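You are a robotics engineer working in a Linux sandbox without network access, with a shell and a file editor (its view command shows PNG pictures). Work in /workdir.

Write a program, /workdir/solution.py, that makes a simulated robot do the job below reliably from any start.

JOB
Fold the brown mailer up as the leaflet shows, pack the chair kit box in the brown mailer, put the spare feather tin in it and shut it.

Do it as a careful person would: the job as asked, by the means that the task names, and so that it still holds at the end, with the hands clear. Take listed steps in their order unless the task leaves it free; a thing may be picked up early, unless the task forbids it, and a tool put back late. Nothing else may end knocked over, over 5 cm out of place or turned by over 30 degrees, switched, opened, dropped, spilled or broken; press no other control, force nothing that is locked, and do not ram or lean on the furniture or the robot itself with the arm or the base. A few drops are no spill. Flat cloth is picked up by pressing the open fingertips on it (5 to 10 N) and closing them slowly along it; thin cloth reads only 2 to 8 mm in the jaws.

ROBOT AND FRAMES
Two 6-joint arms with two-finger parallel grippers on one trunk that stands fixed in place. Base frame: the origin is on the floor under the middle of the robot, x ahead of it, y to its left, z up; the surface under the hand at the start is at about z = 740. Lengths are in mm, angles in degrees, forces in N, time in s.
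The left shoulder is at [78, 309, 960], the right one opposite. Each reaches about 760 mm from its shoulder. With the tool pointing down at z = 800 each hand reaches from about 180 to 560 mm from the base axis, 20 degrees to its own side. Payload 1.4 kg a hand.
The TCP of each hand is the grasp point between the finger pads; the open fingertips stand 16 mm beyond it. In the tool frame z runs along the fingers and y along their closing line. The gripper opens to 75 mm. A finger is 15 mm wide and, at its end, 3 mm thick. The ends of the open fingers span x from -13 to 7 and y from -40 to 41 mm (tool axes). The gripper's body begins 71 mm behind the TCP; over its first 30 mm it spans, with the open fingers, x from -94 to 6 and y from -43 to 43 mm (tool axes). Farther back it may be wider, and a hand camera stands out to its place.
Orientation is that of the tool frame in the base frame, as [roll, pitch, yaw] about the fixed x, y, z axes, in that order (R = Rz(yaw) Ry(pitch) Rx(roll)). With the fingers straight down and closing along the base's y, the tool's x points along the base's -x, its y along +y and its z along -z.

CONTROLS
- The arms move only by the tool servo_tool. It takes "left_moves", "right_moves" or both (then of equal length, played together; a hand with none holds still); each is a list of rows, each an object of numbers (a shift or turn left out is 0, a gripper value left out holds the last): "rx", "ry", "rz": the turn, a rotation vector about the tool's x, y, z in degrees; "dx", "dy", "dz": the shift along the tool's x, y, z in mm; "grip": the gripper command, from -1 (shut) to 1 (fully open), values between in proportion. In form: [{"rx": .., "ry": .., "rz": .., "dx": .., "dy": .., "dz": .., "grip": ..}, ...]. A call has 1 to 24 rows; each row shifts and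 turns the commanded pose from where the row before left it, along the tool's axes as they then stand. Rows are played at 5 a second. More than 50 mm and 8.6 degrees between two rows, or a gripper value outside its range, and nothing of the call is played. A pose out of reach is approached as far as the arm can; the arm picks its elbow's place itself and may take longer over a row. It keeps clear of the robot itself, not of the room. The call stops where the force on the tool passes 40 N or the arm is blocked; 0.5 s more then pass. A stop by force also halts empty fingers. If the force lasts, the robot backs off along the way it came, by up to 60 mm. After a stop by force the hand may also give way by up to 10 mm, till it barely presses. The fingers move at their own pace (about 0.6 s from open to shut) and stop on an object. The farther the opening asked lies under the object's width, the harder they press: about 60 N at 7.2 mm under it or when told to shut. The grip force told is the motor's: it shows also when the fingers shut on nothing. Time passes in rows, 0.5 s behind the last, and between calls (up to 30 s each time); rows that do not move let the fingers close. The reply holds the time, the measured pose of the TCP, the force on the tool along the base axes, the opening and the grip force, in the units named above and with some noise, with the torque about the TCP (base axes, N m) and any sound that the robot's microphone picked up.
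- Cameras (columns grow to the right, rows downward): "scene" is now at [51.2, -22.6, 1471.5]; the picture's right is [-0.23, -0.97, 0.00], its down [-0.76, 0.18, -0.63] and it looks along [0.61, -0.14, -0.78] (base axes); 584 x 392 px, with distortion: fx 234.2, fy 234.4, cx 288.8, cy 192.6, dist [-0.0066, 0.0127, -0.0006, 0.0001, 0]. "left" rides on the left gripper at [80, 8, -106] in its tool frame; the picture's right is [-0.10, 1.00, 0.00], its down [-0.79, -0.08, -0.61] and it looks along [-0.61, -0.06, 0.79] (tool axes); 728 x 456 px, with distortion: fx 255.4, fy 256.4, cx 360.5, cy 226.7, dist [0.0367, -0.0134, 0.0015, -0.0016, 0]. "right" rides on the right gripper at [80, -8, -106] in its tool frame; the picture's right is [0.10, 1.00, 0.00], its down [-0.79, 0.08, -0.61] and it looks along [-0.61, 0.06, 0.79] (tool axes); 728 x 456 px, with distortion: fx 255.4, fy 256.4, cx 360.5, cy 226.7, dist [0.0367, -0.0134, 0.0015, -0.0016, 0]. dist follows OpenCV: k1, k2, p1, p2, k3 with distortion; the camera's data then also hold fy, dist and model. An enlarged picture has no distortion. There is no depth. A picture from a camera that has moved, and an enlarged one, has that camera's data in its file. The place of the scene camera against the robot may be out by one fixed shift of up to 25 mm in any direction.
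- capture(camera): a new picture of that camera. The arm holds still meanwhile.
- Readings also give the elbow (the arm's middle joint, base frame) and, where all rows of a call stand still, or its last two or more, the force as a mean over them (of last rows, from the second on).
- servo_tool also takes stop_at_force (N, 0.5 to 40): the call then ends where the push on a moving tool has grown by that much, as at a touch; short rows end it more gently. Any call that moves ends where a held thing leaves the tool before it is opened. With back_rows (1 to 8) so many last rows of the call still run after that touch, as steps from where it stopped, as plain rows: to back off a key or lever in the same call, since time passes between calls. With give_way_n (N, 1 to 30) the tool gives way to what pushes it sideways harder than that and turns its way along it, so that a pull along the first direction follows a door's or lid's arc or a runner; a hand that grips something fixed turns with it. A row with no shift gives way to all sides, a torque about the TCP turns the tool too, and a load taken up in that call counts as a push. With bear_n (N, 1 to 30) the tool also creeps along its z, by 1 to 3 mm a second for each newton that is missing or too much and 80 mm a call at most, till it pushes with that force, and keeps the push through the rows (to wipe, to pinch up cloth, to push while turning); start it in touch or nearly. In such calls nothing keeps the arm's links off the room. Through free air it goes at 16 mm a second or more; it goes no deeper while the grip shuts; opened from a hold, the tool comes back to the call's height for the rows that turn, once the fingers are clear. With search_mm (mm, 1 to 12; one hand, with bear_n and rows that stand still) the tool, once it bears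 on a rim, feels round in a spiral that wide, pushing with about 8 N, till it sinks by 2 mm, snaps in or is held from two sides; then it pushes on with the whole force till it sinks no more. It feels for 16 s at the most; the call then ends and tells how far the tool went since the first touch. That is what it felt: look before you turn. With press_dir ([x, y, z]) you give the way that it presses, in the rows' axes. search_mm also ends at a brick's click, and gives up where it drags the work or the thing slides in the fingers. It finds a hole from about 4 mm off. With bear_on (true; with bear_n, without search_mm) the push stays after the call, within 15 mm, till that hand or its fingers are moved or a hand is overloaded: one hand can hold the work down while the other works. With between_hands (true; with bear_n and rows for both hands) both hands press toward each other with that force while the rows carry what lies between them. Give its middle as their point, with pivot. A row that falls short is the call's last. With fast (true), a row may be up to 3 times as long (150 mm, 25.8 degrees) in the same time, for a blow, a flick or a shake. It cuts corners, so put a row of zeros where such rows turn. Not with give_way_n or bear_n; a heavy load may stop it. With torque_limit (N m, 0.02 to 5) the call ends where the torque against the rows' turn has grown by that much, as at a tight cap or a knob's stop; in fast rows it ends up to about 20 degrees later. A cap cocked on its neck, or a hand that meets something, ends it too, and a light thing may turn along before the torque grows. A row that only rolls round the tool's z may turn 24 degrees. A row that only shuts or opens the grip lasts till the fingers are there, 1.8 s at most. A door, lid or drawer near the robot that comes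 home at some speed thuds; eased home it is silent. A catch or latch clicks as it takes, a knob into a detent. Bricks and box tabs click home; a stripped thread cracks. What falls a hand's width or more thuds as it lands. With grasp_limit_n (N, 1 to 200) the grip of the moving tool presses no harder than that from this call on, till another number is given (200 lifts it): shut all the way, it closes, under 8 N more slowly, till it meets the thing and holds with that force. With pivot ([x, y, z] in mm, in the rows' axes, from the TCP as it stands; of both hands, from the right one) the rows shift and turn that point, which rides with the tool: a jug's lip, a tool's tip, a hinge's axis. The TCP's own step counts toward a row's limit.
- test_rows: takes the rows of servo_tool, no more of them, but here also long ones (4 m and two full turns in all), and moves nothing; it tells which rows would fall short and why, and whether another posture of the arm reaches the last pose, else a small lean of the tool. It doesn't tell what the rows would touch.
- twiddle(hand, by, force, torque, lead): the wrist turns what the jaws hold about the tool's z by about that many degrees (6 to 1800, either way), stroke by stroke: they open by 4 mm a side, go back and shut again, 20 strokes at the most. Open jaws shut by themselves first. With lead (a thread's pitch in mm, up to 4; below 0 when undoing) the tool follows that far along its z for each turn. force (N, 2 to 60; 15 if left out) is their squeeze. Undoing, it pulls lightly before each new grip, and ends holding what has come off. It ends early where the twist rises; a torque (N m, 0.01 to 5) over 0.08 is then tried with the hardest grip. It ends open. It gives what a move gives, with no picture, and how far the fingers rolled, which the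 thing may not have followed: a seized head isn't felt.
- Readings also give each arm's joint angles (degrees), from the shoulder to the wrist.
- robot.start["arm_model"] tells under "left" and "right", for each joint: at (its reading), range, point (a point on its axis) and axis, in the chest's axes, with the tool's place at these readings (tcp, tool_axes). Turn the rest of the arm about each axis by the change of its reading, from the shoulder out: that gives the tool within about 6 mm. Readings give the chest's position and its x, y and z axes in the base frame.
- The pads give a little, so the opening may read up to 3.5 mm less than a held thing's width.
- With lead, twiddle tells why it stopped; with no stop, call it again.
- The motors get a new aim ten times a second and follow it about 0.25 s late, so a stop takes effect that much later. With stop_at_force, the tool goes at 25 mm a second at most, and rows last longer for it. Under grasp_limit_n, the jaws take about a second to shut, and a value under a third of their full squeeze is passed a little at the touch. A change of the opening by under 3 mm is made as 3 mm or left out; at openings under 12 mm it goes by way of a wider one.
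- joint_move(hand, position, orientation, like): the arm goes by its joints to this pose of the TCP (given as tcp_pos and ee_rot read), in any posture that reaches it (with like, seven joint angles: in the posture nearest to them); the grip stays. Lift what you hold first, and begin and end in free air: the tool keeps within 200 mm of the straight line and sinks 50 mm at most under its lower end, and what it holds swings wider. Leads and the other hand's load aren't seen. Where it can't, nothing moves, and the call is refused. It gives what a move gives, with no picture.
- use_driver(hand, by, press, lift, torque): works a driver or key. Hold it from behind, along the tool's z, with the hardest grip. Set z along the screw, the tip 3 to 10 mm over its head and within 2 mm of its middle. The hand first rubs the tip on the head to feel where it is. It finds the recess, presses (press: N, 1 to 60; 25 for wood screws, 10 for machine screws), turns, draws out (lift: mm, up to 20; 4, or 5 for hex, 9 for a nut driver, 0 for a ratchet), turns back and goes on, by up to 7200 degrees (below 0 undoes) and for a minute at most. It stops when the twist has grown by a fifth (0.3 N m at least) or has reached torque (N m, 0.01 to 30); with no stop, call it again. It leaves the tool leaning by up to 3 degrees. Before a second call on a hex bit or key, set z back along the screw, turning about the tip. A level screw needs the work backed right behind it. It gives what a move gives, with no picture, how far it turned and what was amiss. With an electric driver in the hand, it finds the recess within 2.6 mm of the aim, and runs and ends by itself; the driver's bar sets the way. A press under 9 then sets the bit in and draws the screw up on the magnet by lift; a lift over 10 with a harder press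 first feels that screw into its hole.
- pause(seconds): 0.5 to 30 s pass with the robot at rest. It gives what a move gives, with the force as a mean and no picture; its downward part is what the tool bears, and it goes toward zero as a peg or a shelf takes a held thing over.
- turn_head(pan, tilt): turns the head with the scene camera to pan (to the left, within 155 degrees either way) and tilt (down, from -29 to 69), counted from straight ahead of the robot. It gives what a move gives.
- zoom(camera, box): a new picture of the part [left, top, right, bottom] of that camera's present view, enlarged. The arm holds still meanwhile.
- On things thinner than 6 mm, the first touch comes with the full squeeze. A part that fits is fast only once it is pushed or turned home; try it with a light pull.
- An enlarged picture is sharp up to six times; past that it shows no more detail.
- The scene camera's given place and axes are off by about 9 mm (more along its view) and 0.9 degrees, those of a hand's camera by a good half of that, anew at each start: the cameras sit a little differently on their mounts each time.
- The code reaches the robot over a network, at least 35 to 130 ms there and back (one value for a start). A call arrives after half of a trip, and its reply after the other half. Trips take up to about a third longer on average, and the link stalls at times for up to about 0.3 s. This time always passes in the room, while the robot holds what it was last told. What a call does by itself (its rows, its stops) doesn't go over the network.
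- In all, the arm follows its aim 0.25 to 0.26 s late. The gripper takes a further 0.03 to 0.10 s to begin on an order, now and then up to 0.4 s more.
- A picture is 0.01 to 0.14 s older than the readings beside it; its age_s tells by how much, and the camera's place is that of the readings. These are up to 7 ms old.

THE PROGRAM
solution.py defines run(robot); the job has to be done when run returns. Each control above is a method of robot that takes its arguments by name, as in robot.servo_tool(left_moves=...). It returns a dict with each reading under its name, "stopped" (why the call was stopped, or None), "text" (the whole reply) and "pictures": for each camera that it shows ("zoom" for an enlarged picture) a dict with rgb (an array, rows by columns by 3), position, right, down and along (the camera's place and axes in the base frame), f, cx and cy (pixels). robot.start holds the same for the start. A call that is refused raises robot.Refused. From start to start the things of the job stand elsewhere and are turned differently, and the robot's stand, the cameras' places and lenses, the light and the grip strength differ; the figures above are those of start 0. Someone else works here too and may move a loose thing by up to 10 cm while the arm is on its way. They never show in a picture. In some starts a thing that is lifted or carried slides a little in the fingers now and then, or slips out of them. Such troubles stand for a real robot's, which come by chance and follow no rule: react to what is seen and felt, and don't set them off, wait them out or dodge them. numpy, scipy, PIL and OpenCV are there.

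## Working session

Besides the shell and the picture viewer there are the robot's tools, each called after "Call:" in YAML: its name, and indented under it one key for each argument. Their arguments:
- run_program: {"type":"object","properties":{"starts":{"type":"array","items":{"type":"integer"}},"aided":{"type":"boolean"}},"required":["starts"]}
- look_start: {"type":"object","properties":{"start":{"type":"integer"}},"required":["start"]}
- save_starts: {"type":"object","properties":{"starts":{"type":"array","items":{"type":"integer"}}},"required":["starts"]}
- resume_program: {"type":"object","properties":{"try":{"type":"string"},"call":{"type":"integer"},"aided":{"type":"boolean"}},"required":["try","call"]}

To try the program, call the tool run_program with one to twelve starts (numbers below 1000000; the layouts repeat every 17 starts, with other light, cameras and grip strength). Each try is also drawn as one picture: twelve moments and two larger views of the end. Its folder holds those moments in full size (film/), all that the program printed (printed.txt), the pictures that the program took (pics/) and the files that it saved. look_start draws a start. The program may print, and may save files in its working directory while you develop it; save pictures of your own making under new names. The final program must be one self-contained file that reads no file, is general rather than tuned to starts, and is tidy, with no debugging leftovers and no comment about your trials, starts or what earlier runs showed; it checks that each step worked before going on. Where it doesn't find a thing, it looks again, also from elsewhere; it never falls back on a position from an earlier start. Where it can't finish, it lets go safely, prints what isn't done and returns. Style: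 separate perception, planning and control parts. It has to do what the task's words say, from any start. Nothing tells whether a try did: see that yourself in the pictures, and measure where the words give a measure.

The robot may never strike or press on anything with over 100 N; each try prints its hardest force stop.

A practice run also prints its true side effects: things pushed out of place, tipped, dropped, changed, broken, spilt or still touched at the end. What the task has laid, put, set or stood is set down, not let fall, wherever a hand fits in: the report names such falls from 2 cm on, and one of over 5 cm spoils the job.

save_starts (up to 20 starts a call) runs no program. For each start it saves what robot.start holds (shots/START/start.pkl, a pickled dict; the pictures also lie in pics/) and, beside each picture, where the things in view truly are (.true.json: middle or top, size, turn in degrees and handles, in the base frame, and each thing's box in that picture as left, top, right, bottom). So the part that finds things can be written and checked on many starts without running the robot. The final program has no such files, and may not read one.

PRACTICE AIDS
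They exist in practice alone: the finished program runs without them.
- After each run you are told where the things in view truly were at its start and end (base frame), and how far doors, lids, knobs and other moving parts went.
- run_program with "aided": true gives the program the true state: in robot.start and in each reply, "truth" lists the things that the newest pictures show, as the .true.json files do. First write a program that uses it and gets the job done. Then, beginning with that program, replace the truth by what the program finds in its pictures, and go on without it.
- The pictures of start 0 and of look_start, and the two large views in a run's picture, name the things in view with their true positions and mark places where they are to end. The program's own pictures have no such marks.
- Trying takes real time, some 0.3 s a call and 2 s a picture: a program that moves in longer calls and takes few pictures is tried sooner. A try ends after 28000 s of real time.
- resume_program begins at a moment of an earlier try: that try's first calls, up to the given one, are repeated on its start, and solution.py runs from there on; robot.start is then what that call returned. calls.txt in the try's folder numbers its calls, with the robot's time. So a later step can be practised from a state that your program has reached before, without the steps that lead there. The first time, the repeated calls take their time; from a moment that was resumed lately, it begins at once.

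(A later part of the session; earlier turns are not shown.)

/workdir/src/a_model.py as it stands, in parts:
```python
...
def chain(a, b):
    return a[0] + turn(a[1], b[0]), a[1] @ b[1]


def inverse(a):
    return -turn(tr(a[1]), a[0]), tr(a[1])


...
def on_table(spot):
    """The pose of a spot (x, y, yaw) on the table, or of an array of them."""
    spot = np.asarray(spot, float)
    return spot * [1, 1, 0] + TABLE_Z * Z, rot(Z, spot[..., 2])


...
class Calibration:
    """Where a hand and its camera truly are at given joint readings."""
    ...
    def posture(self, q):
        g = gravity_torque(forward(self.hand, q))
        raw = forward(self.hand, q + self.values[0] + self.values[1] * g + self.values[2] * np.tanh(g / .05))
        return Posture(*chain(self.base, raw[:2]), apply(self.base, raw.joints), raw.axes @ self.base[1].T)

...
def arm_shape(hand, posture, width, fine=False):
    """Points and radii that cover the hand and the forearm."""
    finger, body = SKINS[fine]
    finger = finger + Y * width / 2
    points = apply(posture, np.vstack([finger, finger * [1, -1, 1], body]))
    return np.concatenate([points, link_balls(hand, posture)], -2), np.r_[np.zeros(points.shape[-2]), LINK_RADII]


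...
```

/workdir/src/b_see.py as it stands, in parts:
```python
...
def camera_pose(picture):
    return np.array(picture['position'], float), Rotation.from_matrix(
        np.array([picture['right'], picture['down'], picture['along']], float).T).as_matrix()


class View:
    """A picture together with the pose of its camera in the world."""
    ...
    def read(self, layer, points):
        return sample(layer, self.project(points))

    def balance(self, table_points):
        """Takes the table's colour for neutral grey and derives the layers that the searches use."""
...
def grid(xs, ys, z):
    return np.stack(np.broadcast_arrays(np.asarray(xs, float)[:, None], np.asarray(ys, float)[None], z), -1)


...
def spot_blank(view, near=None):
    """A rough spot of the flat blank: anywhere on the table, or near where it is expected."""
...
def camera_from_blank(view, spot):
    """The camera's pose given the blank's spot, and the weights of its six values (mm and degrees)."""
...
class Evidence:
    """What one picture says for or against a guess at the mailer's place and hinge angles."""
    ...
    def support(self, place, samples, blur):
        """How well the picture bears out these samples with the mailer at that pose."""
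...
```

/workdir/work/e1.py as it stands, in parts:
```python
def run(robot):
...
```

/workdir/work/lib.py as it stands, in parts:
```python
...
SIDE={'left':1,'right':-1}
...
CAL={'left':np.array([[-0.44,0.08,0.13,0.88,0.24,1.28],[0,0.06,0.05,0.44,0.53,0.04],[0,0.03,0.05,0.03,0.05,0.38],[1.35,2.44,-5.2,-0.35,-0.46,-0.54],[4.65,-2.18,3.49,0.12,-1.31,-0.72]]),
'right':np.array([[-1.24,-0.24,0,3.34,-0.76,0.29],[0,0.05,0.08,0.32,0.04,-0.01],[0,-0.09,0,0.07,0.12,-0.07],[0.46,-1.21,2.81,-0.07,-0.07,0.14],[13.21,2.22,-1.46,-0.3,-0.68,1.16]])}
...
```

```bash
cd /workdir; cat src/a_model.py
```

```text
"""Folds a die-cut mailer, packs the kit box and the tin in it and shuts it.

The file has five parts: models, perception, planning, control and the job itself.
Lengths are in mm, angles in degrees and forces in N. A pose is a pair (point, rotation matrix).
The mailer's frame lies under the middle of its base: u (x) runs towards the lid, v (y) to the left.
"""
import re
from collections import namedtuple

import cv2
import numpy as np
from scipy import ndimage
from scipy.optimize import least_squares
from scipy.spatial import ConvexHull, cKDTree
from scipy.spatial.transform import Rotation

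# ======================================================================================
# Models: geometry, the arms and the mailer
# ======================================================================================

X, Y, Z = np.eye(3)
TABLE_Z = 740.0
SIDE = {'left': 1, 'right': -1}
OTHER = {'left': 'right', 'right': 'left'}


class Trouble(Exception):
    """A step could not be done as planned."""


def vec(*a):
    return np.array(a, float)


def sind(a):
    return np.sin(np.radians(a))


def cosd(a):
    return np.cos(np.radians(a))


def norm(v):
    return np.linalg.norm(v, axis=-1)


def wrap(a, period=360):
    return (a + period / 2) % period - period / 2


def rot(axis, deg):
    """Rotation about a unit axis; deg may be an array."""
    K = np.array([[0, -axis[2], axis[1]], [axis[2], 0, -axis[0]], [-axis[1], axis[0], 0]], float)
    a = np.radians(deg)[..., None, None]
    return np.eye(3) + np.sin(a) * K + (1 - np.cos(a)) * (K @ K)


def from_rvec(v):
    return Rotation.from_rotvec(np.radians(v)).as_matrix()


def rvec(R):
    return np.degrees(Rotation.from_matrix(R).as_rotvec())


def turn(R, v):
    return (R @ np.asarray(v)[..., None])[..., 0]


def tr(R):
    return np.swapaxes(R, -1, -2)


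def chain(a, b):
    return a[0] + turn(a[1], b[0]), a[1] @ b[1]


def inverse(a):
    return -turn(tr(a[1]), a[0]), tr(a[1])


def apply(pose, points):
    return points @ tr(pose[1]) + pose[0][..., None, :]


def on_table(spot):
    """The pose of a spot (x, y, yaw) on the table, or of an array of them."""
    spot = np.asarray(spot, float)
    return spot * [1, 1, 0] + TABLE_Z * Z, rot(Z, spot[..., 2])


def between(a, b, t):
    return a[0] + (b[0] - a[0]) * t, a[1] @ from_rvec(rvec(a[1].T @ b[1]) * t)


def steps_needed(a, b, step, degrees):
    return max(1, int(np.ceil(max(norm(b[0] - a[0]) / step, norm(rvec(a[1].T @ b[1])) / degrees))))


def box_gap(points, half):
    """Signed distance from a box about the origin."""
    d = np.abs(points) - half
    return norm(np.maximum(d, 0)) + np.minimum(d.max(-1), 0)


def tool(azimuth, tilt, roll=0):
    """Fingers pointing down and leaning by tilt towards the azimuth; at roll 0 the camera trails."""
    return rot(Z, azimuth) @ rot(Y, 180 - tilt) @ rot(Z, roll)


# ---------------------------------------------------------------- arms

TIP = vec(0.5, 0, 16)
JOINT_RANGE = np.array([[-148, 173], [-88, 118], [26, 141], [-88, 88], [2, 178], [-118, 118]], float)
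JOINT_STIFFNESS = vec(85, 70, 75, 18, 19, 20)
FLANGE = vec(44, 0, 166.3)
TOOL_AXES = np.array([[0, 0, 1], [0, 1, 0], [-1, 0, 0]], float)
UPPER_ARM, FOREARM = 264, np.hypot(245, 60)
Posture = namedtuple('Posture', 'p R joints axes')


def shoulder(hand):
    return vec(60, 300 * SIDE[hand], 960)


def forward(hand, q):
    """The tool's pose and the joints' places and axes; q may be an array of joint vectors."""
    s = SIDE[hand]
    R1 = rot(Z, -s * q[..., 0])
    R2, R3 = R1 @ rot(Y, q[..., 1]), R1 @ rot(Y, q[..., 1] + q[..., 2] - 90)
    R4 = R3 @ rot(Y, q[..., 3])
    R5 = R4 @ rot(Z, s * (q[..., 4] - 90))
    R = R5 @ rot(X, -s * q[..., 5]) @ TOOL_AXES
    p2 = shoulder(hand) + R1 @ [20, 0, 0]
    p3 = p2 + R2 @ [0, 0, UPPER_ARM]
    p4 = p3 + R3 @ [245, 0, 60]
    p5 = p4 + R4 @ [74, 0, 0]
    pitch = R1[..., 1]
    return Posture(p5 + R @ FLANGE, R, np.stack([p2 - R1 @ [20, 0, 0], p2, p3, p4, p5, p5], -2),
                   np.stack([-s * R1[..., 2], pitch, pitch, pitch, s * R4[..., 2], -s * R5[..., 0]], -2))


def solve(hand, pose):
    """Joint angles for a pose; beyond reach the arm is stretched, which JOINT_RANGE rules out."""
    s, (p, R) = SIDE[hand], pose
    w = p - R @ FLANGE - shoulder(hand)
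    pan = np.degrees(np.arctan2(w[..., 1], w[..., 0]))
    z = turn(rot(Z, -pan), R[..., 2])
    yaw = np.degrees(np.arcsin(np.clip(z[..., 1], -1, 1)))
    dip = np.degrees(np.arctan2(-z[..., 2], z[..., 0]))
    out, up = np.hypot(w[..., 0], w[..., 1]) - 20 - 74 * cosd(dip), w[..., 2] + 74 * sind(dip)
    d = np.hypot(out, up)
    inner = np.degrees(np.arccos(np.clip((UPPER_ARM ** 2 + FOREARM ** 2 - d * d) / (2 * UPPER_ARM * FOREARM), -1, 1)))
    lift = np.degrees(np.arccos(np.clip((UPPER_ARM ** 2 + d * d - FOREARM ** 2) / (2 * UPPER_ARM * d), -1, 1)))
    q2 = np.degrees(np.arctan2(out, up)) - lift
    q3 = 180 - inner + np.degrees(np.arctan2(60, 245))
    roll = tr(rot(Z, pan) @ rot(Y, dip) @ rot(Z, yaw)) @ R @ TOOL_AXES.T
    q6 = -s * np.degrees(np.arctan2(roll[..., 2, 1], roll[..., 1, 1]))
    return np.stack([-s * pan, q2, q3, wrap(dip - q2 - q3 + 90), 90 + s * yaw, q6], -1)


def joint_margin(q):
    return np.minimum(q - JOINT_RANGE[:, 0], JOINT_RANGE[:, 1] - q).min(-1)


def levers(posture, point):
    """How a point of the tool moves with each joint, in metres per radian."""
    return np.cross(posture.axes, point[..., None, :] - posture.joints) / 1000


def gravity_torque(posture):
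    J, torque = posture.joints, 0
    links = [(1.47, (J[..., 1, :] + J[..., 2, :]) / 2), (0.98, (J[..., 2, :] + J[..., 3, :]) / 2),
             (0.47, (J[..., 3, :] + J[..., 4, :]) / 2), (0.4, J[..., 4, :]), (0.7, posture.p + posture.R @ [-40, 0, -85])]
    for last, (mass, centre) in enumerate(links, 1):
        torque = torque - 9.81 * mass * levers(posture, centre)[..., 2] * (np.arange(6) <= last)
    return torque


def pressing(hand, q, contact, force):
    """The joint aim at which the soft arm, held at q, pushes with that force at the tool's point."""
    posture = forward(hand, q)
    return q + np.degrees(turn(levers(posture, posture.p + posture.R @ contact), force) / JOINT_STIFFNESS)


class Calibration:
    """Where a hand and its camera truly are at given joint readings."""
    # Joint offsets, sag per N m, play, the camera's mount (shift, turn) and the arm's base (shift, turn).
    USUAL = np.array([[0] * 6, [0, .06, .06, .4, .3, .05], [0] * 6, [0] * 6, [0] * 6], float)
    SPREAD = np.array([[1, 1, 1, 2.5, 2.5, 2.5], [.01, .05, .05, .3, .3, .3], [.01, .15, .15, .3, .3, .3],
                       [4, 4, 4, .5, .5, .5], [25, 25, 25, 1.2, 1.2, 1.2]], float)
    MIDDLE = vec(350, -100, TABLE_Z)

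    def __init__(self, hand, values=USUAL):
        self.hand, self.values = hand, values
        R = from_rvec(values[4, 3:])
        self.base = self.MIDDLE - R @ self.MIDDLE + values[4, :3], R

    def posture(self, q):
        g = gravity_torque(forward(self.hand, q))
        raw = forward(self.hand, q + self.values[0] + self.values[1] * g + self.values[2] * np.tanh(g / .05))
        return Posture(*chain(self.base, raw[:2]), apply(self.base, raw.joints), raw.axes @ self.base[1].T)

    def joints_for(self, pose):
        """The joint readings at which the tool truly is at this pose."""
        goal = solve(self.hand, chain(inverse(self.base), pose))
        q = goal - self.values[0]
        for _ in range(2):
            g = gravity_torque(forward(self.hand, q))
            q = goal - self.values[0] - self.values[1] * g - self.values[2] * np.tanh(g / .05)
        return q

    def camera(self, q, mount):
        """The hand camera's pose, given its nominal pose in the tool frame."""
        return chain(self.posture(q)[:2], (mount[0] + self.values[3, :3], from_rvec(self.values[3, 3:]) @ mount[1]))


def skin(corners, step):
    """Points spread over the convex hull of the corners."""
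    corners, points = np.array(corners, float), []
    for a, b, c in corners[ConvexHull(corners).simplices]:
        n = int(max(norm(b - a), norm(c - a), norm(c - b)) / step) + 1
        i, j = np.mgrid[:n + 1, :n + 1]
        points.append(a + np.outer(i[i + j <= n] / n, b - a) + np.outer(j[i + j <= n] / n, c - a))
    points = np.vstack([corners] + points)
    return np.vstack([corners, points[np.unique(np.round(points / step), axis=0, return_index=True)[1]]])


# Cross sections of a finger: z, the x of its back, its thickness.
FINGER_SECTIONS = [(16, -5, 2.5), (-11, -26, 7), (-32, -46, 15), (-43, -66, 19), (-49, -93, 22), (-65, -93, 25)]
FINGER_CORNERS = np.array([[(x, y, z) for x in (back, 6) for y in (0, thick)] for z, back, thick in FINGER_SECTIONS], float)
BODY_CORNERS = np.array([(x, y, z) for x in (-94, 6) for y in (-43, 43) for z in (-65, -101)], float)
SKINS = {True: (np.vstack([skin(FINGER_CORNERS[i:i + 2].reshape(-1, 3), step) for i, step in enumerate((6, 8, 12, 14, 14))]),
                skin(BODY_CORNERS, 14)),
         False: (FINGER_CORNERS[[0, 1, 2, 4]].reshape(-1, 3), skin(BODY_CORNERS, 45))}
LINK_RADII = np.r_[[9] * 5, 21, [35] * 3, [39] * 3, [36] * 3, [38] * 8]


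def link_balls(hand, posture):
    """Centres of the balls that stand for the camera, the wrist and the forearm."""
    def line(a, b, n):
        return np.moveaxis(np.linspace(a, b, n), 0, -2)
    elbow, wrist, hub = (posture.joints[..., i, :] for i in (2, 3, 4))
    pitch, motor, z = posture.axes[..., 3, :], posture.axes[..., 4, :] * SIDE[hand], posture.R[..., 2]
    camera = apply(posture, np.linspace([0, 0, -121], [86, 8 * SIDE[hand], -121], 6))
    return np.concatenate([camera, line(hub + 35 * motor, hub + 80 * motor, 3), line(wrist - 18 * pitch, wrist + 18 * pitch, 3),
                           line(hub - 10 * z, hub + 60 * z, 3), line(wrist, elbow, 8)], -2)


def arm_shape(hand, posture, width, fine=False):
    """Points and radii that cover the hand and the forearm."""
    finger, body = SKINS[fine]
    finger = finger + Y * width / 2
    points = apply(posture, np.vstack([finger, finger * [1, -1, 1], body]))
    return np.concatenate([points, link_balls(hand, posture)], -2), np.r_[np.zeros(points.shape[-2]), LINK_RADII]


def trunk_gap(hand, q, width):
    """How far a joint aim stays from the zone that the robot keeps free around its own body."""
    points, radii = arm_shape(hand, forward(hand, q), width)
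    points, radii = points[..., :-8, :], np.maximum(radii[:-8] - 6, 0)
    plate = box_gap(points - [0, 0, 824], [162, 431, 32])
    column = np.hypot(np.hypot(points[..., 0] - 35, np.abs(points[..., 1]) - 300),
                      np.maximum(np.abs(points[..., 2] - 921) - 71, 0)) - 80
    return (np.minimum(plate, column) - radii).min(-1) - 4


# ---------------------------------------------------------------- the mailer

CARD = 3.0
WALL = 65.0
Panel = namedtuple('Panel', 'outline parent hinge axis')


def mirrored(half):
    return half + [(u, -v) for u, v in half[::-1]]


def cut_panels():
    """The panels of the flat blank. Those of the two sides are named (part, +1) and (part, -1)."""
    def strip(u, v0, v1):
        return [(-u, v0), (u, v0), (u, v1), (-u, v1)]
    panels = {
        'base': Panel(strip(51.5, -103.3, 103.3), None, None, None),
        'front': Panel(mirrored([(-116.4, 100), (-51.5, 100)]), 'base', vec(-51.5, 0, 1.5), Y),
        'back': Panel(mirrored([(51.5, 100), (116.5, 100)]), 'base', vec(51.5, 0, 1.5), -Y),
        'lid': Panel(mirrored([(116.5, 92.3), (216.3, 92.3)]), 'back', vec(116.5, 0, 1.5), -Y),
        'tuck': Panel(mirrored([(216.3, 87.2), (251.8, 87.2), (260.8, 85.4), (268.5, 80.4), (273.5, 72.8), (275.3, 63.9)]),
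                      'lid', vec(216.3, 0, 1.5), -Y)}
    ear = [(54.9, 100), (114.5, 100), (113, 121.7), (98.3, 146.8), (59.1, 146.8), (54.9, 141)]
    inner = [(-48.5, 175.2), (48.5, 175.2), (45.7, 237.2), (10, 237.2), (8.2, 240.5), (-8.2, 240.5), (-10, 237.2), (-45.7, 237.2)]
    wing = [(120.4, 92.3), (120.4, 100), (124.7, 110.6), (130.4, 119.5), (137.6, 128.1), (147.8, 137.4), (161.7, 147.7),
            (190.1, 147.7), (209.4, 92.3)]
    for s in (1, -1):
        for name, outline, parent, hinge in (
                ('front ear', [(-u, v) for u, v in ear], 'front', 100), ('back ear', ear, 'back', 100),
                ('outer', strip(52.8, 103.3, 168.4), 'base', 103.3), ('top', strip(48.5, 168.4, 175.2), ('outer', s), 168.4),
                ('inner', inner, ('top', s), 175.2), ('wing', wing, 'lid', 92.3)):
            panels[name, s] = Panel([(u, s * v) for u, v in outline], parent, vec(0, s * hinge, 1.5), s * X)
    return panels


def outline_distances(outline):
    """Distance from a panel's outline on a 1 mm grid over the blank, zero inside."""
    outside = np.ones((600, 520), np.uint8)
    cv2.fillPoly(outside, [np.round((np.array(outline) + [180, 300]) * 16).astype(np.int32)], 0, shift=4)
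    return ndimage.distance_transform_edt(outside).astype(np.float32)


PANELS = cut_panels()
PANEL_DISTANCE = np.array([outline_distances(panel.outline) for panel in PANELS.values()])
HALF_OUTLINE = [(-105.7, 0), (-107.1, 5.4), (-111, 9.4), (-116.4, 10.9), (-116.4, 100), (-114.5, 100), (-113, 121.7),
                (-98.3, 146.8), (-59.1, 146.8), (-52.8, 146.8), (-52.8, 168.4), (-48.5, 168.4), (-45.7, 237.2), (-10, 237.2),
                (-8.2, 240.5), (8.2, 240.5), (10, 237.2), (45.7, 237.2), (48.5, 168.4), (52.8, 168.4), (52.8, 146.8),
                (59.1, 146.8), (98.3, 146.8), (113, 121.7), (114.5, 100)] \
    + PANELS['wing', 1].outline[1:] + [(216.3, 92.3)] + PANELS['tuck'].outline[:6]
BLANK_OUTLINE = np.array(mirrored(HALF_OUTLINE)[:-1])
KIT_SIZE, TIN_SIZE = vec(105, 46, 22), vec(45, 45, 19)


def locked_side(s):
    """The hinge angles of a finished side wall."""
    return {('front ear', s): 90, ('back ear', s): 90, ('outer', s): 90, ('top', s): 82, ('inner', s): 97}


def panel_poses(angles):
    """Where each panel is in the mailer's frame, given the hinge angles (0 if not given)."""
    poses = {'base': (np.zeros(3), np.eye(3))}
    for name, panel in PANELS.items():
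        if panel.parent:
            R = rot(panel.axis, angles.get(name, 0))
            poses[name] = chain(poses[panel.parent], (panel.hinge - R @ panel.hinge, R))
    return poses


def on_panel(angles, name, u, v, depth=1.5):
    """A point of the blank when folded (depth 0 is the outer face), and the way its inner face looks."""
    p, R = panel_poses(angles)[name]
    return p + R @ [u, v, depth], R[:, 2]


def stacked(poses):
    return np.array([p for p, R in poses.values()]), np.array([R for p, R in poses.values()])


def beside_outline(local):
    """For points given in each panel's own frame: how far they lie outside its outline."""
    rows = np.clip(local[..., 1] + 300.5, 0, 599).astype(int)
    columns = np.clip(local[..., 0] + 180.5, 0, 519).astype(int)
    return PANEL_DISTANCE[np.arange(len(PANELS))[:, None], rows, columns]


def card_gap(stack, points):
    """Distance of points in the mailer's frame from the nearest card."""
    local = (points - stack[0][:, None]) @ stack[1]
    return np.hypot(beside_outline(local), local[..., 2] - CARD / 2).min(0) - CARD / 2


def edge_samples(outline, step, shortest=0):
    """Points along an outline, and the outward normals there."""
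    outline = np.array(outline, float)
    ahead = np.roll(outline, -1, 0)
    sense = np.sign(np.sum(outline[:, 0] * ahead[:, 1] - outline[:, 1] * ahead[:, 0]))
    points, normals = [], []
    for a, b in zip(outline, ahead):
        length = norm(b - a)
        if length > shortest:
            n = max(1, int(length / step))
            points += [[*(a + (b - a) * (k + 0.5) / n), 0] for k in range(n)]
            normals += [vec(b[1] - a[1], a[0] - b[0], 0) * sense / length] * n
    return np.array(points), np.array(normals)
```

```bash
cd /workdir; cat src/b_see.py; cat work/t.py; cat work/load.py
```

```text
# ======================================================================================
# Perception
# ======================================================================================

def camera_pose(picture):
    return np.array(picture['position'], float), Rotation.from_matrix(
        np.array([picture['right'], picture['down'], picture['along']], float).T).as_matrix()


class View:
    """A picture together with the pose of its camera in the world."""

    def __init__(self, picture, pose):
        self.picture, self.pose = picture, pose
        self.rgb = np.asarray(picture['rgb'], np.float32)[..., :3] + 4

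    def project(self, points, pose=None):
        """Pixels of world points; those that the lens cannot show land far outside the picture."""
        p, R = pose or self.pose
        lens, local = self.picture, (points - p) @ R
        depth = np.maximum(local[..., 2], 1e-3)
        x, y = local[..., 0] / depth, local[..., 1] / depth
        k1, k2, p1, p2, k3 = lens.get('dist', [0] * 5)
        r2 = np.minimum(x * x + y * y, 3.3)
        scale = 1 + k1 * r2 + k2 * r2 ** 2 + k3 * r2 ** 3
        column = lens['cx'] + lens['f'] * (x * scale + 2 * p1 * x * y + p2 * (r2 + 2 * x * x))
        row = lens['cy'] + lens.get('fy', lens['f']) * (y * scale + 2 * p2 * x * y + p1 * (r2 + 2 * y * y))
        return np.clip(np.stack([column, row], -1), -5000, 5000)

    def shows(self, pixels, border=0):
        return ((pixels >= border) & (pixels <= np.array(self.rgb.shape[1::-1]) - 1 - border)).all(-1)

    def read(self, layer, points):
        return sample(layer, self.project(points))

    def balance(self, table_points):
        """Takes the table's colour for neutral grey and derives the layers that the searches use."""
        colours = self.read(self.rgb, table_points).reshape(-1, 3)
        colours = colours[np.isfinite(colours[:, 0]) & (colours.mean(1) > 45)]
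        if len(colours) < 20:
            raise Trouble('the picture shows too little of the table')
        warmth = np.log(colours[:, 0] / colours[:, 2])
        colours = colours[warmth < np.percentile(warmth, 15) + 0.12]
        rgb = self.rgb / np.median(colours[colours.mean(1) >= np.percentile(colours.mean(1), 40)], 0)
        soft = np.log(cv2.GaussianBlur(rgb, (0, 0), 0.7))
        self.light, self.redness = rgb.mean(2), rgb[..., 0] - rgb[..., 2]
        self.brown, self.green = (soft[..., 0] - soft[..., 2]) / 0.6, soft[..., 1] - soft[..., 0]
        return self


def sample(layer, pixels):
    """Bilinear lookup that gives NaN outside the picture."""
    flat = np.asarray(pixels, np.float32).reshape(-1, 2)
    padded = np.vstack([flat, np.zeros((-len(flat) % 256, 2), np.float32)]).reshape(-1, 256, 2)
    values = cv2.remap(layer, padded, None, cv2.INTER_LINEAR, borderValue=(np.nan,) * 4)
    return values.reshape((-1,) + layer.shape[2:])[:len(flat)].reshape(pixels.shape[:-1] + layer.shape[2:])


def grid(xs, ys, z):
    return np.stack(np.broadcast_arrays(np.asarray(xs, float)[:, None], np.asarray(ys, float)[None], z), -1)


TABLE_MIDDLE = grid(np.arange(290, 620, 12), np.arange(-500, 400, 12), TABLE_Z)


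def best_match(plan, xs, ys, pattern, yaws):
    """The spot (x, y, yaw) at which a pattern of (u, v) fits a plan view best, and its share of a full fit."""
    cell, best = xs[1] - xs[0], (None, -np.inf)
    weights, reach = pattern
    n = int(reach / cell)
    offsets = grid(np.arange(-n, n + 1) * cell, np.arange(-n, n + 1) * cell, 0)
    plan = np.pad(np.nan_to_num(plan).astype(np.float32), n)
    for yaw in yaws:
        template = weights(offsets @ rot(Z, yaw)).astype(np.float32)
        fit = cv2.matchTemplate(plan, template, cv2.TM_CCORR) / np.abs(template).sum()
        i, j = np.unravel_index(fit.argmax(), fit.shape)
        if fit[i, j] > best[1]:
            best = vec(xs[i], ys[j], yaw), fit[i, j]
    return best


# ---------------------------------------------------------------- the flat blank

def blank_pattern():
    outside = outline_distances(BLANK_OUTLINE)
    inside = ndimage.distance_transform_edt(outside == 0)
    bands = ((inside > 0) & (inside < 26)) * 1.0 - ((outside > 0) & (outside < 22))
    return (lambda p: ndimage.map_coordinates(bands, [p[..., 1] + 300, p[..., 0] + 180], order=1)), 310


BLANK_PATTERN = blank_pattern()
BLANK_EDGE = edge_samples(BLANK_OUTLINE, 5, 9)


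def spot_blank(view, near=None):
    """A rough spot of the flat blank: anywhere on the table, or near where it is expected."""
    xs, ys, yaws = np.arange(60, 860, 4.), np.arange(-760, 560, 4.), np.arange(-180, 180, 3)
    if near is not None:
        xs, ys = near[0] + np.arange(-400, 400, 4.), near[1] + np.arange(-400, 400, 4.)
        yaws = near[2] + np.arange(-12, 13, 2)
    points = grid(xs, ys, TABLE_Z + CARD)
    plan = (np.clip(view.read(view.brown, points), 0, 1) * 2 - 1) * (view.read(view.light, points) > 0.35)
    return best_match(plan, xs, ys, BLANK_PATTERN, yaws)


def card_edges(view, pixels, across, reach):
    """Searches across an expected outline for the step from card to table, to a fraction of a pixel."""
    offsets, k = np.arange(-reach - 4, reach + 4.01, 0.5), 6
    lines = pixels[:, None] + across[:, None] * offsets[:, None]
    red, light = sample(view.redness, lines), sample(view.light, lines)
    share = red / (light + 0.05)
    plausible = (share[:, :-2 * k] > 0.25) & (np.abs(share[:, 2 * k:]) < 0.18) & (light[:, 2 * k:] > 0.5 * light[:, :-2 * k])
    step = np.nan_to_num(plausible * (red[:, k - 2:-k - 2] - red[:, k + 2:2 - k]) / (light[:, :-2 * k] + 0.05))
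    line, at = np.arange(len(pixels)), np.argmax(step * (1 - 0.5 * np.abs(offsets[k:-k]) / (reach + 1)), 1)
    profile = red[line[:, None], at[:, None] + np.arange(2 * k + 1)]
    covered = np.clip((profile - profile[:, -1:]) / (profile[:, :1] - profile[:, -1:] + 1e-6), 0, 1).sum(1)
    found = offsets[at] + 0.5 * (covered - 0.5)
    return (step[line, at] > 0.08) & np.isfinite(found), np.nan_to_num(found)


def nudged(pose, change):
    return pose[0] + change[:3], from_rvec(change[3:]) @ pose[1]


def camera_from_blank(view, spot):
    """The camera's pose given the blank's spot, and the weights of its six values (mm and degrees)."""
    points, normals = apply(on_table(spot), BLANK_EDGE[0] + CARD * Z), BLANK_EDGE[1] @ rot(Z, spot[2]).T
    pose = view.pose
    for reach in (18, 10, 6, 4, 3):
        pixels = view.project(points, pose)
        along = view.project(points + np.cross(Z, normals), pose) - pixels
        across = np.c_[-along[:, 1], along[:, 0]] / (norm(along)[:, None] + 1e-9)
        good, found = card_edges(view, pixels, across, reach)
        if good.sum() < 50:
            raise Trouble('too little of the blank is in view')
        seen = pixels + across * found[:, None]

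        def misfit(change):
            return np.r_[((view.project(points[good], nudged(pose, change)) - seen[good]) * across[good]).sum(1),
                         change * 0.005 * reach]
        fit = least_squares(misfit, np.zeros(6), loss='cauchy', f_scale=max(0.5, reach / 6))
        pose = nudged(pose, fit.x)
    if np.median(np.abs(fit.fun)) > 0.5:
        raise Trouble('the outline does not fit the picture')
    covariance = np.linalg.inv(fit.jac.T @ fit.jac) * 0.8 ** 2 + np.diag([0.35] * 3 + [0.1] * 3) ** 2
    return pose, np.linalg.cholesky(np.linalg.inv(covariance)).T


Sighting = namedtuple('Sighting', 'q mount pose weights')


def fit_calibration(hand, sightings):
    """The calibration that explains where the hand's camera was seen to be, and the misfit of each sighting."""
    q, mount = np.array([s.q for s in sightings]), sightings[0].mount
    p, R = (np.array([s.pose[i] for s in sightings]) for i in (0, 1))
    weights = np.array([s.weights for s in sightings])

    def model(x):
        return Calibration(hand, Calibration.USUAL + x.reshape(5, 6) * Calibration.SPREAD)

    def misfit(x):
        seen = model(x).camera(q, mount)
        return np.r_[turn(weights, np.c_[seen[0] - p, rvec(seen[1] @ tr(R))]).ravel(), x]
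    fit = least_squares(misfit, least_squares(misfit, np.zeros(30)).x, loss='soft_l1', f_scale=2)
    return model(fit.x), np.sqrt(np.mean(fit.fun[:-30].reshape(-1, 6) ** 2, 1))


# ---------------------------------------------------------------- the leaflet, the table and the goods

TABLE_SIZE = vec(540, 1100)
LEAFLET_UP = vec(sind(30), 0, cosd(30))


def leaflet_pattern():
    """Points on and around the leaflet, from the middle of its foot, and whether they are light or dark."""
    def printed(ups, lefts):
        return [up * LEAFLET_UP + left * Y for up in ups for left in lefts]
    light = printed([7, 95, 181, 266], np.arange(-200, 201, 25)) + printed(np.arange(20, 290, 20), [-204, -65, 68, 202]) \
        + printed([285], np.arange(-200, -40, 20))
    dark = printed([45, 60, 130, 150, 218, 236], [-148, -134, -120, -14, 0, 14, 120, 134, 148]) \
        + printed([24, 70], np.arange(-190, -75, 14)) + printed([32, 46, 60], [-192, -78]) \
        + [vec(-8, left, 0) for left in np.arange(-200, 201, 20)]
    return np.array(light + dark), np.r_[np.full(len(light), 1 / len(light)), np.full(len(dark), -1 / len(dark))]


def spot_leaflet(view):
    points, weights = leaflet_pattern()
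    layer, best = np.log(cv2.GaussianBlur(view.light, (0, 0), 0.8)), vec(520, 250, 0)
    for reach, step in (((200, 230, 16), (8, 8, 4)), ((10, 10, 4), (2, 2, 1))):
        spots = best + np.stack(np.meshgrid(*(np.arange(-r, r + 1, s) for r, s in zip(reach, step))), -1).reshape(-1, 3)
        values = view.read(layer, apply(on_table(spots), points))
        fit = np.nan_to_num((values @ weights) / (values.std(1) + 0.05))
        best = spots[fit.argmax()]
    return best, fit.max()


def spot_table(view, blank, leaflet):
    """The table top's corner that is nearest and farthest to the right; the table stands square to the robot."""
    xs, ys = np.arange(0, 1000, 5.), np.arange(-1000, 800, 5.)
    points = grid(xs, ys, TABLE_Z)
    grey = np.nan_to_num(np.sign(np.minimum(0.2 - np.abs(view.read(view.brown, points)), view.read(view.light, points) - 0.4)))
    behind = apply(inverse(on_table(leaflet)), points)
    grey[(behind[..., 0] > 0) & (behind[..., 1] > -230) | (points[..., 0] < 210)] = 0
    grey[card_gap(stacked(panel_poses({})), apply(inverse(on_table(blank)), points.reshape(-1, 3))).reshape(grey.shape) < 10] = 0
    fit = cv2.matchTemplate(grey.astype(np.float32), np.ones((TABLE_SIZE // 5).astype(int), np.float32), cv2.TM_CCORR)
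    i, j = np.unravel_index(fit.argmax(), fit.shape)
    return vec(xs[i], ys[j])


def banded(distance, inner, outer, soft):
    """Positive just inside a shape and negative just outside it, with a mean of zero."""
    inside = np.clip(-distance / soft, 0, 1) * (distance > -inner)
    outside = np.clip(distance / soft, 0, 1) * np.clip((outer - distance) / soft, 0, 1)
    return inside / inside.sum() - outside / outside.sum()


GOODS = {'kit': (KIT_SIZE, (lambda p: banded(box_gap(p[..., :2], KIT_SIZE[:2] / 2 - 3.5), 9, 6, 1), 68)),
         'tin': (TIN_SIZE, (lambda p: banded(norm(p[..., :2]) - 22, 9, 9, 1), 34))}


def spot_good(view, name, xs, ys, floor=0.0, ignore=None):
    """The spot of the kit box (a cream label in a green frame) or the tin (a cream lid), and how well it fits."""
    size, pattern = GOODS[name]
    layer = np.log(np.maximum(view.light, 0.45)) - 0.6 * np.clip(view.brown * 3 - 1.3, 0, 1)
    if name == 'kit':
        layer = layer - np.clip(view.green / 0.25, 0, 1)
    yaws = np.arange(-90, 90, 5) if name == 'kit' else [0]
    for _ in range(2):
        points = grid(xs, ys, TABLE_Z + floor + size[2])
        plan = np.nan_to_num(view.read(layer, points))
        if ignore:
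            plan[ignore(points)] = 0
        spot, fit = best_match(plan, xs, ys, pattern, yaws)
        xs, ys = (c + np.arange(-75, 76.) for c in spot[:2])
        yaws = spot[2] + (np.arange(-4, 5) if name == 'kit' else np.zeros(1))
    return spot, fit


# ---------------------------------------------------------------- the mailer while it is folded

def card_samples():
    """Points on the rim of both faces of every panel: panel, place, outward normal and the crease they lie on."""
    names, rows = list(PANELS), []
    for index, (name, panel) in enumerate(PANELS.items()):
        for point, normal in zip(*edge_samples(panel.outline, 8, 5)):
            crease = -1
            for other, part in PANELS.items():
                if part.parent and name in (other, part.parent) and abs((point - part.hinge) @ np.cross(part.axis, Z)) < 0.2:
                    crease = names.index(other)
            rows += [(index, point + depth * Z, normal, crease) for depth in (0, CARD)]
    return [np.array(column) for column in zip(*rows)]


CARD_SAMPLES = card_samples()
DIRECTIONS = 12


class Evidence:
    """What one picture says for or against a guess at the mailer's place and hinge angles."""

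    def __init__(self, view, arms):
        self.view = view
        height, width = view.light.shape
        clear = np.ones((height, width), np.float32)
        for points, radii in arms:
            depths = (points - view.pose[0]) @ view.pose[1][:, 2]
            for pixel, depth, radius in zip(view.project(points), depths, radii):
                if depth > 45:
                    cv2.circle(clear, (int(pixel[0]), int(pixel[1])), int((radius + 9) * view.picture['f'] / depth), 0, -1)
        self.clear = clear
        self.table = np.clip(1.5 - 3 * view.brown, 0, 1) * np.clip(view.light * 5 - 1.5, 0, 1)
        self.card = np.clip(3 * view.brown - 1, 0, 1)
        layers = cv2.GaussianBlur(np.dstack([np.log(view.light), 0.3 * view.brown]), (0, 0), 0.8)
        dy, dx = np.gradient(layers, axis=(0, 1))
        pixels, ridges = np.float32(np.mgrid[:height, :width][::-1].transpose(1, 2, 0)), []
        for angle in np.arange(DIRECTIONS) * 180 / DIRECTIONS:
            c, s = np.float32(cosd(angle)), np.float32(sind(angle))
            across, along = norm(dx * c + dy * s), norm(dy * c - dx * s)
            beside = [cv2.remap(across, pixels + np.float32([k * c, k * s]), None, cv2.INTER_LINEAR) for k in (-1, 1)]
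            ridges.append((across >= np.maximum(*beside)) * (along < 0.5 * across) * across ** 2 / (across ** 2 + 0.025 ** 2))
        self.ridges = {blur: np.array([np.minimum(cv2.GaussianBlur(r, (0, 0), blur) * 2.5 * blur, 1) for r in ridges])
                       for blur in (2.5, 1.1)}

    def rim(self, spot, angles):
        """The rim samples in the mailer's frame for a batch of guesses, and how each should look."""
        panel, local, outward, crease = CARD_SAMPLES
        count = max([np.size(a) for a in angles.values()] + [1])
        poses = panel_poses({name: np.broadcast_to(angles.get(name, 0), count) for name in PANELS})
        p = np.stack([np.broadcast_to(pose[0], (count, 3)) for pose in poses.values()], 1).astype(np.float32)
        R = np.stack([np.broadcast_to(pose[1], (count, 3, 3)) for pose in poses.values()], 1).astype(np.float32)
        eye = apply(inverse(on_table(spot)), self.view.pose[0][None])[0].astype(np.float32)
        points, out = p[:, panel] + turn(R[:, panel], np.float32(local)), turn(R[:, panel], np.float32(outward))
        face = R[:, panel, :, 2] * np.float32(np.sign(local[:, 2:] - CARD / 2))
        face_seen, cut_seen = ((eye - points) * face).sum(-1) > 0, ((eye - points) * out).sum(-1) > 0
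        bend = np.stack([np.broadcast_to(np.abs(angles.get(name, 0)), count) for name in PANELS], 1)[:, crease]
        weight = (face_seen | cut_seen) * np.where(crease < 0, 1, np.clip(bend / 40 - 0.4, 0, 1))
        own_eye = turn(tr(R), eye - p)[:, :, None]
        ray = (points[:, None] - p[:, :, None]) @ R - own_eye
        t = (CARD / 2 - own_eye[..., 2]) / (ray[..., 2] + 1e-6)
        miss = beside_outline(own_eye[..., :2] + t[..., None] * ray[..., :2])
        other = np.arange(len(PANELS))[:, None] != panel
        weight = weight * ~(other & (miss < 0.5) & (t > 0) & (t < 1)).any(1)
        backed = (other & (miss < 3.5) & (t > 0)).any(1) | (crease >= 0) & face_seen
        rim = face_seen != cut_seen
        return points, np.cross(face, out), np.where(face_seen[..., None], out, face), weight, rim, backed

    def support(self, place, samples, blur):
        """How well the picture bears out these samples with the mailer at that pose."""
        points, tangent, away, weight, rim, backed = samples
        pixels, along, outward = (self.view.project(apply(place, points + d)) for d in (0, tangent, away))
        along = along - pixels
        length = norm(along) + 1e-6
        across = np.stack([-along[..., 1], along[..., 0]], -1) / length[..., None]
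        across = across * np.sign(((outward - pixels) * across).sum(-1))[..., None]
        direction = np.round(np.arctan2(across[..., 1], across[..., 0]) * DIRECTIONS / np.pi).astype(int) % DIRECTIONS
        ridges, height = self.ridges[blur], len(self.clear)
        edge = sample(ridges.reshape(-1, ridges.shape[2]), pixels + direction[..., None] * [0, height])
        inside, outside = (pixels + k * (blur + 1.4) * across for k in (-1, 1))
        table_out = sample(self.table, outside)
        score = np.where(rim, 1, 0.4) * (edge - 0.3) - sample(self.table, inside) \
            + np.where(rim & ~backed, table_out * sample(self.card, inside) - 0.6 * sample(self.card, outside), -0.5 * table_out * ~rim)
        return np.nansum(score * weight * sample(self.clear, pixels) * np.minimum(length / np.median(length), 1), -1)


def track_mailer(evidence, spot, angles, loose, slack):
    """Refines the mailer's spot (within slack: mm, degrees) and the loose hinges (name: degrees either way)."""
    first_spot, first, angles = spot, dict(angles), dict(angles)

    def slide(reach, step, blur):
        changes = np.stack(np.meshgrid(*(np.arange(-np.ceil(r / s), np.ceil(r / s) + 1) * s for r, s in zip(reach, step))), -1)
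        spots, score = spot + changes.reshape(-1, 3), 0
        for picture in evidence:
            samples = picture.rim(spot, angles)
            keep = np.flatnonzero(samples[3][0] > 0)[::1 + len(spots) // 700]
            samples = [a[0, keep] for a in samples]
            score = score + np.concatenate([picture.support(on_table(part), samples, blur)
                                            for part in np.array_split(spots, 1 + len(spots) // 500)])
        return spots[np.argmax(score - (((spots - first_spot) / [slack[0], slack[0], slack[1]]) ** 2).sum(1))]

    def swing(mix, offsets, blur):
        guesses = {name: angles.get(name, 0) + mix.get(name, 0) * offsets for name in PANELS}
        score = sum(picture.support(on_table(spot), picture.rim(spot, guesses), blur) for picture in evidence)
        best = np.argmax(score - sum(((guesses[name] - first.get(name, 0)) / loose[name]) ** 2 for name in mix))
        angles.update({name: guesses[name][best] for name in mix})

    mixes = [{name: 1} for name in PANELS if name in loose]
    mixes += [{parent: 1, child: -1} for parent, child in (('back', 'lid'), ('lid', 'tuck')) if parent in loose and child in loose]
    coarse = max(3, slack[0] / 8)
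    spot = slide((slack[0], slack[0], slack[1]), (coarse, coarse, coarse / 2), 2.5)
    for blur, share in ((2.5, 1), (2.5, 0.5), (1.1, 0), (1.1, 0)):
        for mix in mixes:
            name = next(iter(mix))
            step = {'back': 0.4, 'lid': 0.5}.get(name, 1) * blur * len(mix)
            n = max(4, int(loose[name] * share / step))
            swing(mix, np.arange(-n, n + 1) * step, blur)
        spot = slide(vec(2, 2, 1) * (blur - 0.3), vec(1, 1, 0.4) * (blur - 0.3), blur)
    return spot, angles, sum(picture.support(on_table(spot), picture.rim(spot, angles), 1.1)[0] for picture in evidence)
exec(open('load.py').read())
import lib
from scipy.optimize import minimize
S=pickle.load(open('set5.pkl','rb'));C={h:Calibration(h,lib.CAL[h]) for h in SIDE}
pic=pickle.load(open('../shots/5/start.pkl','rb'))['pictures']['scene'];v=View(pic,camera_pose(pic)).balance(TABLE_MIDDLE);s,f=spot_blank(v)
pose,W=camera_from_blank(v,s);pose=chain(chain(on_table([333,-86,-14.2]),inverse(on_table(s))),pose)
def ev(e,pose):
    arms=[arm_shape(h,C[h].posture(np.array(e['r'][h+'_joint angles'])[[0,1,3,4,5,6]]),e['r'][h+'_width'],True) for h in SIDE]
    return Evidence(View(e['pic'],pose).balance(grid(e['spot'][0]+np.arange(-150,300,8),e['spot'][1]+np.arange(-300,300,8),740)),arms)
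ids=['047/18','052/8','065/6','072/9','080/7','085/2','089/4','091/2'];T=[e for e in S if e['id'].split()[0] in ids];t=time.time();E=[ev(e,pose) for e in T];print('evidence %.2f'%((time.time()-t)/len(T)))
sm=[k.rim(e['spot'],e['angles']) for k,e in zip(E,T)];c=vec(360,-120,760)
def mk(x): R=from_rvec(x[3:]*.3);return chain((c-R@c+x[:3],R),pose)
for blur in (2.5,1.1):
    def f(x):
        for k in E:k.view.pose=mk(x)
        return -sum(k.support(on_table(e['spot']),s,blur)[0] for k,e,s in zip(E,T,sm))
    x0=np.zeros(6) if blur>2 else r.x;r=minimize(f,x0,method='Nelder-Mead',options=dict(initial_simplex=np.vstack([x0,x0+np.eye(6)*blur]),maxfev=500));print(r.x,f(np.zeros(6)),f(r.x))
pickle.dump(mk(r.x),open('pose5.pkl','wb'))
saveims([overlay(k,e['spot'],e['angles']) for k,e in zip(E,T)]+[np.repeat(E[5].ridges[1.1].max(0)[...,None],3,2)*255],3)
import sys,pickle,glob,time,warnings,json
warnings.simplefilter('ignore')
for f in sorted(glob.glob('/workdir/src/[a-e]_*.py')): exec(compile(open(f).read(),f,'exec'))
np.set_printoptions(precision=1,suppress=True,linewidth=190)
def saveims(ims,cols=3,name='/workdir/work/m1.png'):
    h=max(i.shape[0] for i in ims);w=max(i.shape[1] for i in ims)
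    ims=[np.pad(np.clip(np.nan_to_num(i),0,255).astype(np.uint8),((0,h-i.shape[0]),(0,w-i.shape[1]),(0,0))) for i in ims];ims+=[ims[0]*0]*(-len(ims)%cols)
    cv2.imwrite(name,np.vstack([np.hstack(ims[i:i+cols]) for i in range(0,len(ims),cols)])[...,::-1])
def pname(n):
    w=n.replace('brown mailer','').split();s={'left':1,'right':-1}.get(w[0]);r=' '.join(w[1:] if s else w)
    r={'front wall':'front','back wall':'back','tuck flap':'tuck','outer wall':'outer','wall top':'top','inner wall':'inner','lid wing':'wing'}.get(r,r)
    return (r,s) if s else r
def tangles(truth): return {pname(t['name']):t['now'] for t in truth if 'now' in t}
def short(n): return n if isinstance(n,str) else 'rl'[n[1]>0]+''.join(w[0] for w in n[0].split())
def overlay(ev,spot,angles):
    im=ev.view.rgb*(.6+.4*ev.clear[...,None]);s=ev.rim(spot,angles);px=ev.view.project(apply(on_table(spot),s[0][0]))
    for p,w,r,b in zip(px,s[3][0],s[4][0],s[5][0]):
        if w>0 and r and ev.view.shows(p): im[int(round(p[1])),int(round(p[0]))]=(0,255,255) if b else (255,0,0)
    return im
```

```bash
cd /workdir/work; cat /tmp/bash_jobs.1000/8fd7596cbea9/stdout /tmp/bash_jobs.1000/8fd7596cbea9/stderr | tail; cat > t.py <<'E'
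exec(open('load.py').read())
import lib, faulthandler, cProfile
faulthandler.dump_traceback_later(40,exit=True)
S=pickle.load(open('set5.pkl','rb'));C={h:Calibration(h,lib.CAL[h]) for h in SIDE}
pic=pickle.load(open('../shots/5/start.pkl','rb'))['pictures']['scene'];v=View(pic,camera_pose(pic)).balance(TABLE_MIDDLE);s,f=spot_blank(v)
pose,W=camera_from_blank(v,s);pose=chain(chain(on_table([333,-86,-14.2]),inverse(on_table(s))),pose)
def ev(e,pose):
    arms=[arm_shape(h,C[h].posture(np.array(e['r'][h+'_joint angles'])[[0,1,3,4,5,6]]),e['r'][h+'_width'],True) for h in SIDE]
    return Evidence(View(e['pic'],pose).balance(grid(e['spot'][0]+np.arange(-150,300,8),e['spot'][1]+np.arange(-300,300,8),740)),arms)
print([e['id'] for e in S],flush=True)
ids=['047/18','052/8','065/6','072/9','080/7','085/2','089/4','091/2'];T=[e for e in S if e['id'].split()[0] in ids];t=time.time();E=[ev(e,pose) for e in T];print('evidence %.2f'%((time.time()-t)/len(T)),T[0]['pic']['rgb'].shape,flush=True)
t=time.time();sm=[k.rim(e['spot'],e['angles']) for k,e in zip(E,T)];print(time.time()-t,sm[0][0].shape,flush=True)
cProfile.run("[E[0].support(on_table(T[0]['spot']),sm[0],2.5) for _ in range(5)]",sort='tottime')
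E
timeout 100 python3 t.py 2>&1 | head -40
```

```text
['042/12 down', '042/14 later', '047/18 end', '049/7 set', '049/8 held', '049/9 40', '049/10 86', '049/11 back', '052/4 held', '052/5 50', '052/6 80', '052/7 back', '052/8 free', '052/10 120', '052/11 156', '052/12 back', '065/1 150', '065/2 158', '065/3 166', '065/4 172', '065/5 held', '065/6 back', '071/1 held', '071/2 clamped', '071/3 moved', '072/1 held', '072/2 start', '072/3 ear', '072/4 back', '072/5 start', '072/6 ear', '072/7 back', '072/8 reset', '072/9 back', '072/11 down', '072/12 (90, 40)', '072/13 (90, 100)', '072/14 (89, 122)', '075/1 held', '075/2 low', '075/3 w26 g1', '075/4 w18 g6', '075/5 w13 g4', '075/6 w9 g4', '075/7 13', '075/8 open', '076/1 held', '076/2 sq g31', '076/3 5 g34 R[-3.2 -0.3 -0.2]', '076/4 10 g9 R[-8.1 -0.4 -0.5]', '076/5 15 g10 R[-13.1  -0.4  -0.9]', '076/6 20 g6 R[-16.   -0.4  -0.4]', '076/7 open', '077/1 held', '077/9 (90, 40)', '077/10 (90, 100)', '077/11 (89, 145)', '077/12 low', '077/13 in', '077/15 open', '080/1 up', '080/2 clamp', '080/3 (-30, 45)', '080/4 (-55, 100)', '080/5 (-62, 135)', '080/6 open', '080/7 off', '085/1 s', '085/2 s', '085/3 over', '085/4 put', '089/1 s', '089/2 over', '089/3 put', '089/4 packed', '089/10 w', '089/11 back', '089/12 swap', '089/13 at', '089/14 w', '089/15 w', '089/16 w', '089/17 w', '089/18 back', '089/19 end', '090/1 s', '090/2 swap', '090/3 at', '090/4 w', '090/6 w', '090/7 w', '090/8 back', '090/9 end', '091/1 s', '091/2 end', '091/3 g0', '091/4 g1', '091/5 g2', '091/6 g3', '091/7 g4', '091/8 g5', '091/9 press', '091/10 off']
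evidence 0.24 (391, 584, 3)
1.4119174480438232 (1, 1360, 3)
         1563 function calls in 3.816 seconds

   Ordered by: internal time

   ncalls  tottime  percall  cumtime  percall filename:lineno(function)
       15    1.417    0.094    1.622    0.108 b_see.py:18(project)
        5    0.746    0.149    3.807    0.761 b_see.py:308(support)
       15    0.419    0.028    0.420    0.028 a_model.py:82(apply)
       25    0.285    0.011    0.285    0.011 {method 'reduce' of 'numpy.ufunc' objects}
       30    0.169    0.006    0.169    0.006 {remap}
       20    0.161    0.008    0.162    0.008 shape_base.py:380(stack)
       15    0.133    0.009    0.133    0.009 b_see.py:319(<genexpr>)
       40    0.108    0.003    0.108    0.003 {built-in method numpy.asarray}
       15    0.093    0.006    0.093    0.006 _methods.py:98(_clip)
       30    0.067    0.002    0.067    0.002 shape_base.py:220(vstack)
        5    0.051    0.010    0.051    0.010 {method 'partition' of 'numpy.ndarray' objects}
       20    0.046    0.002    2.088    0.104 b_see.py:311(<genexpr>)
        5    0.044    0.009    0.182    0.036 _linalg.py:2623(norm)
        5    0.014    0.003    0.014    0.003 {method 'flatten' of 'numpy.ndarray' objects}
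        5    0.012    0.002    0.012    0.002 {method 'round' of 'numpy.ndarray' objects}
        5    0.011    0.002    0.011    0.002 {method 'astype' of 'numpy.ndarray' objects}
        5    0.011    0.002    0.022    0.004 _nanfunctions_impl.py:70(_replace_nan)
       10    0.011    0.001    0.011    0.001 {built-in method numpy.array}
        1    0.007    0.007    3.815    3.815 <string>:1(<module>)
       30    0.003    0.000    0.347    0.012 b_see.py:52(sample)
      125    0.001    0.000    0.001    0.000 {method 'reshape' of 'numpy.ndarray' objects}
        5    0.000    0.000    0.001    0.000 a_model.py:51(rot)
        5    0.000    0.000    0.067    0.013 _function_base_impl.py:4025(_median)
        5    0.000    0.000    0.001    0.000 a_model.py:86(on_table)
        1    0.000    0.000    3.816    3.816 {built-in method builtins.exec}
       35    0.000    0.000    0.106    0.003 fromnumeric.py:51(_wrapfunc)
       30    0.000    0.000    0.000    0.000 shape_base.py:80(atleast_2d)
        5    0.000    0.000    0.000    0.000 _twodim_base_impl.py:176(eye)
       15    0.000    0.000    0.094    0.006 fromnumeric.py:2241(clip)
       50    0.000    0.000    0.000    0.000 shape_base.py:208(_arrays_for_stack_dispatcher)
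       35    0.000    0.000    0.000    0.000 {built-in method numpy.zeros}
      120    0.000    0.000    0.000    0.000 {built-in method builtins.len}
```

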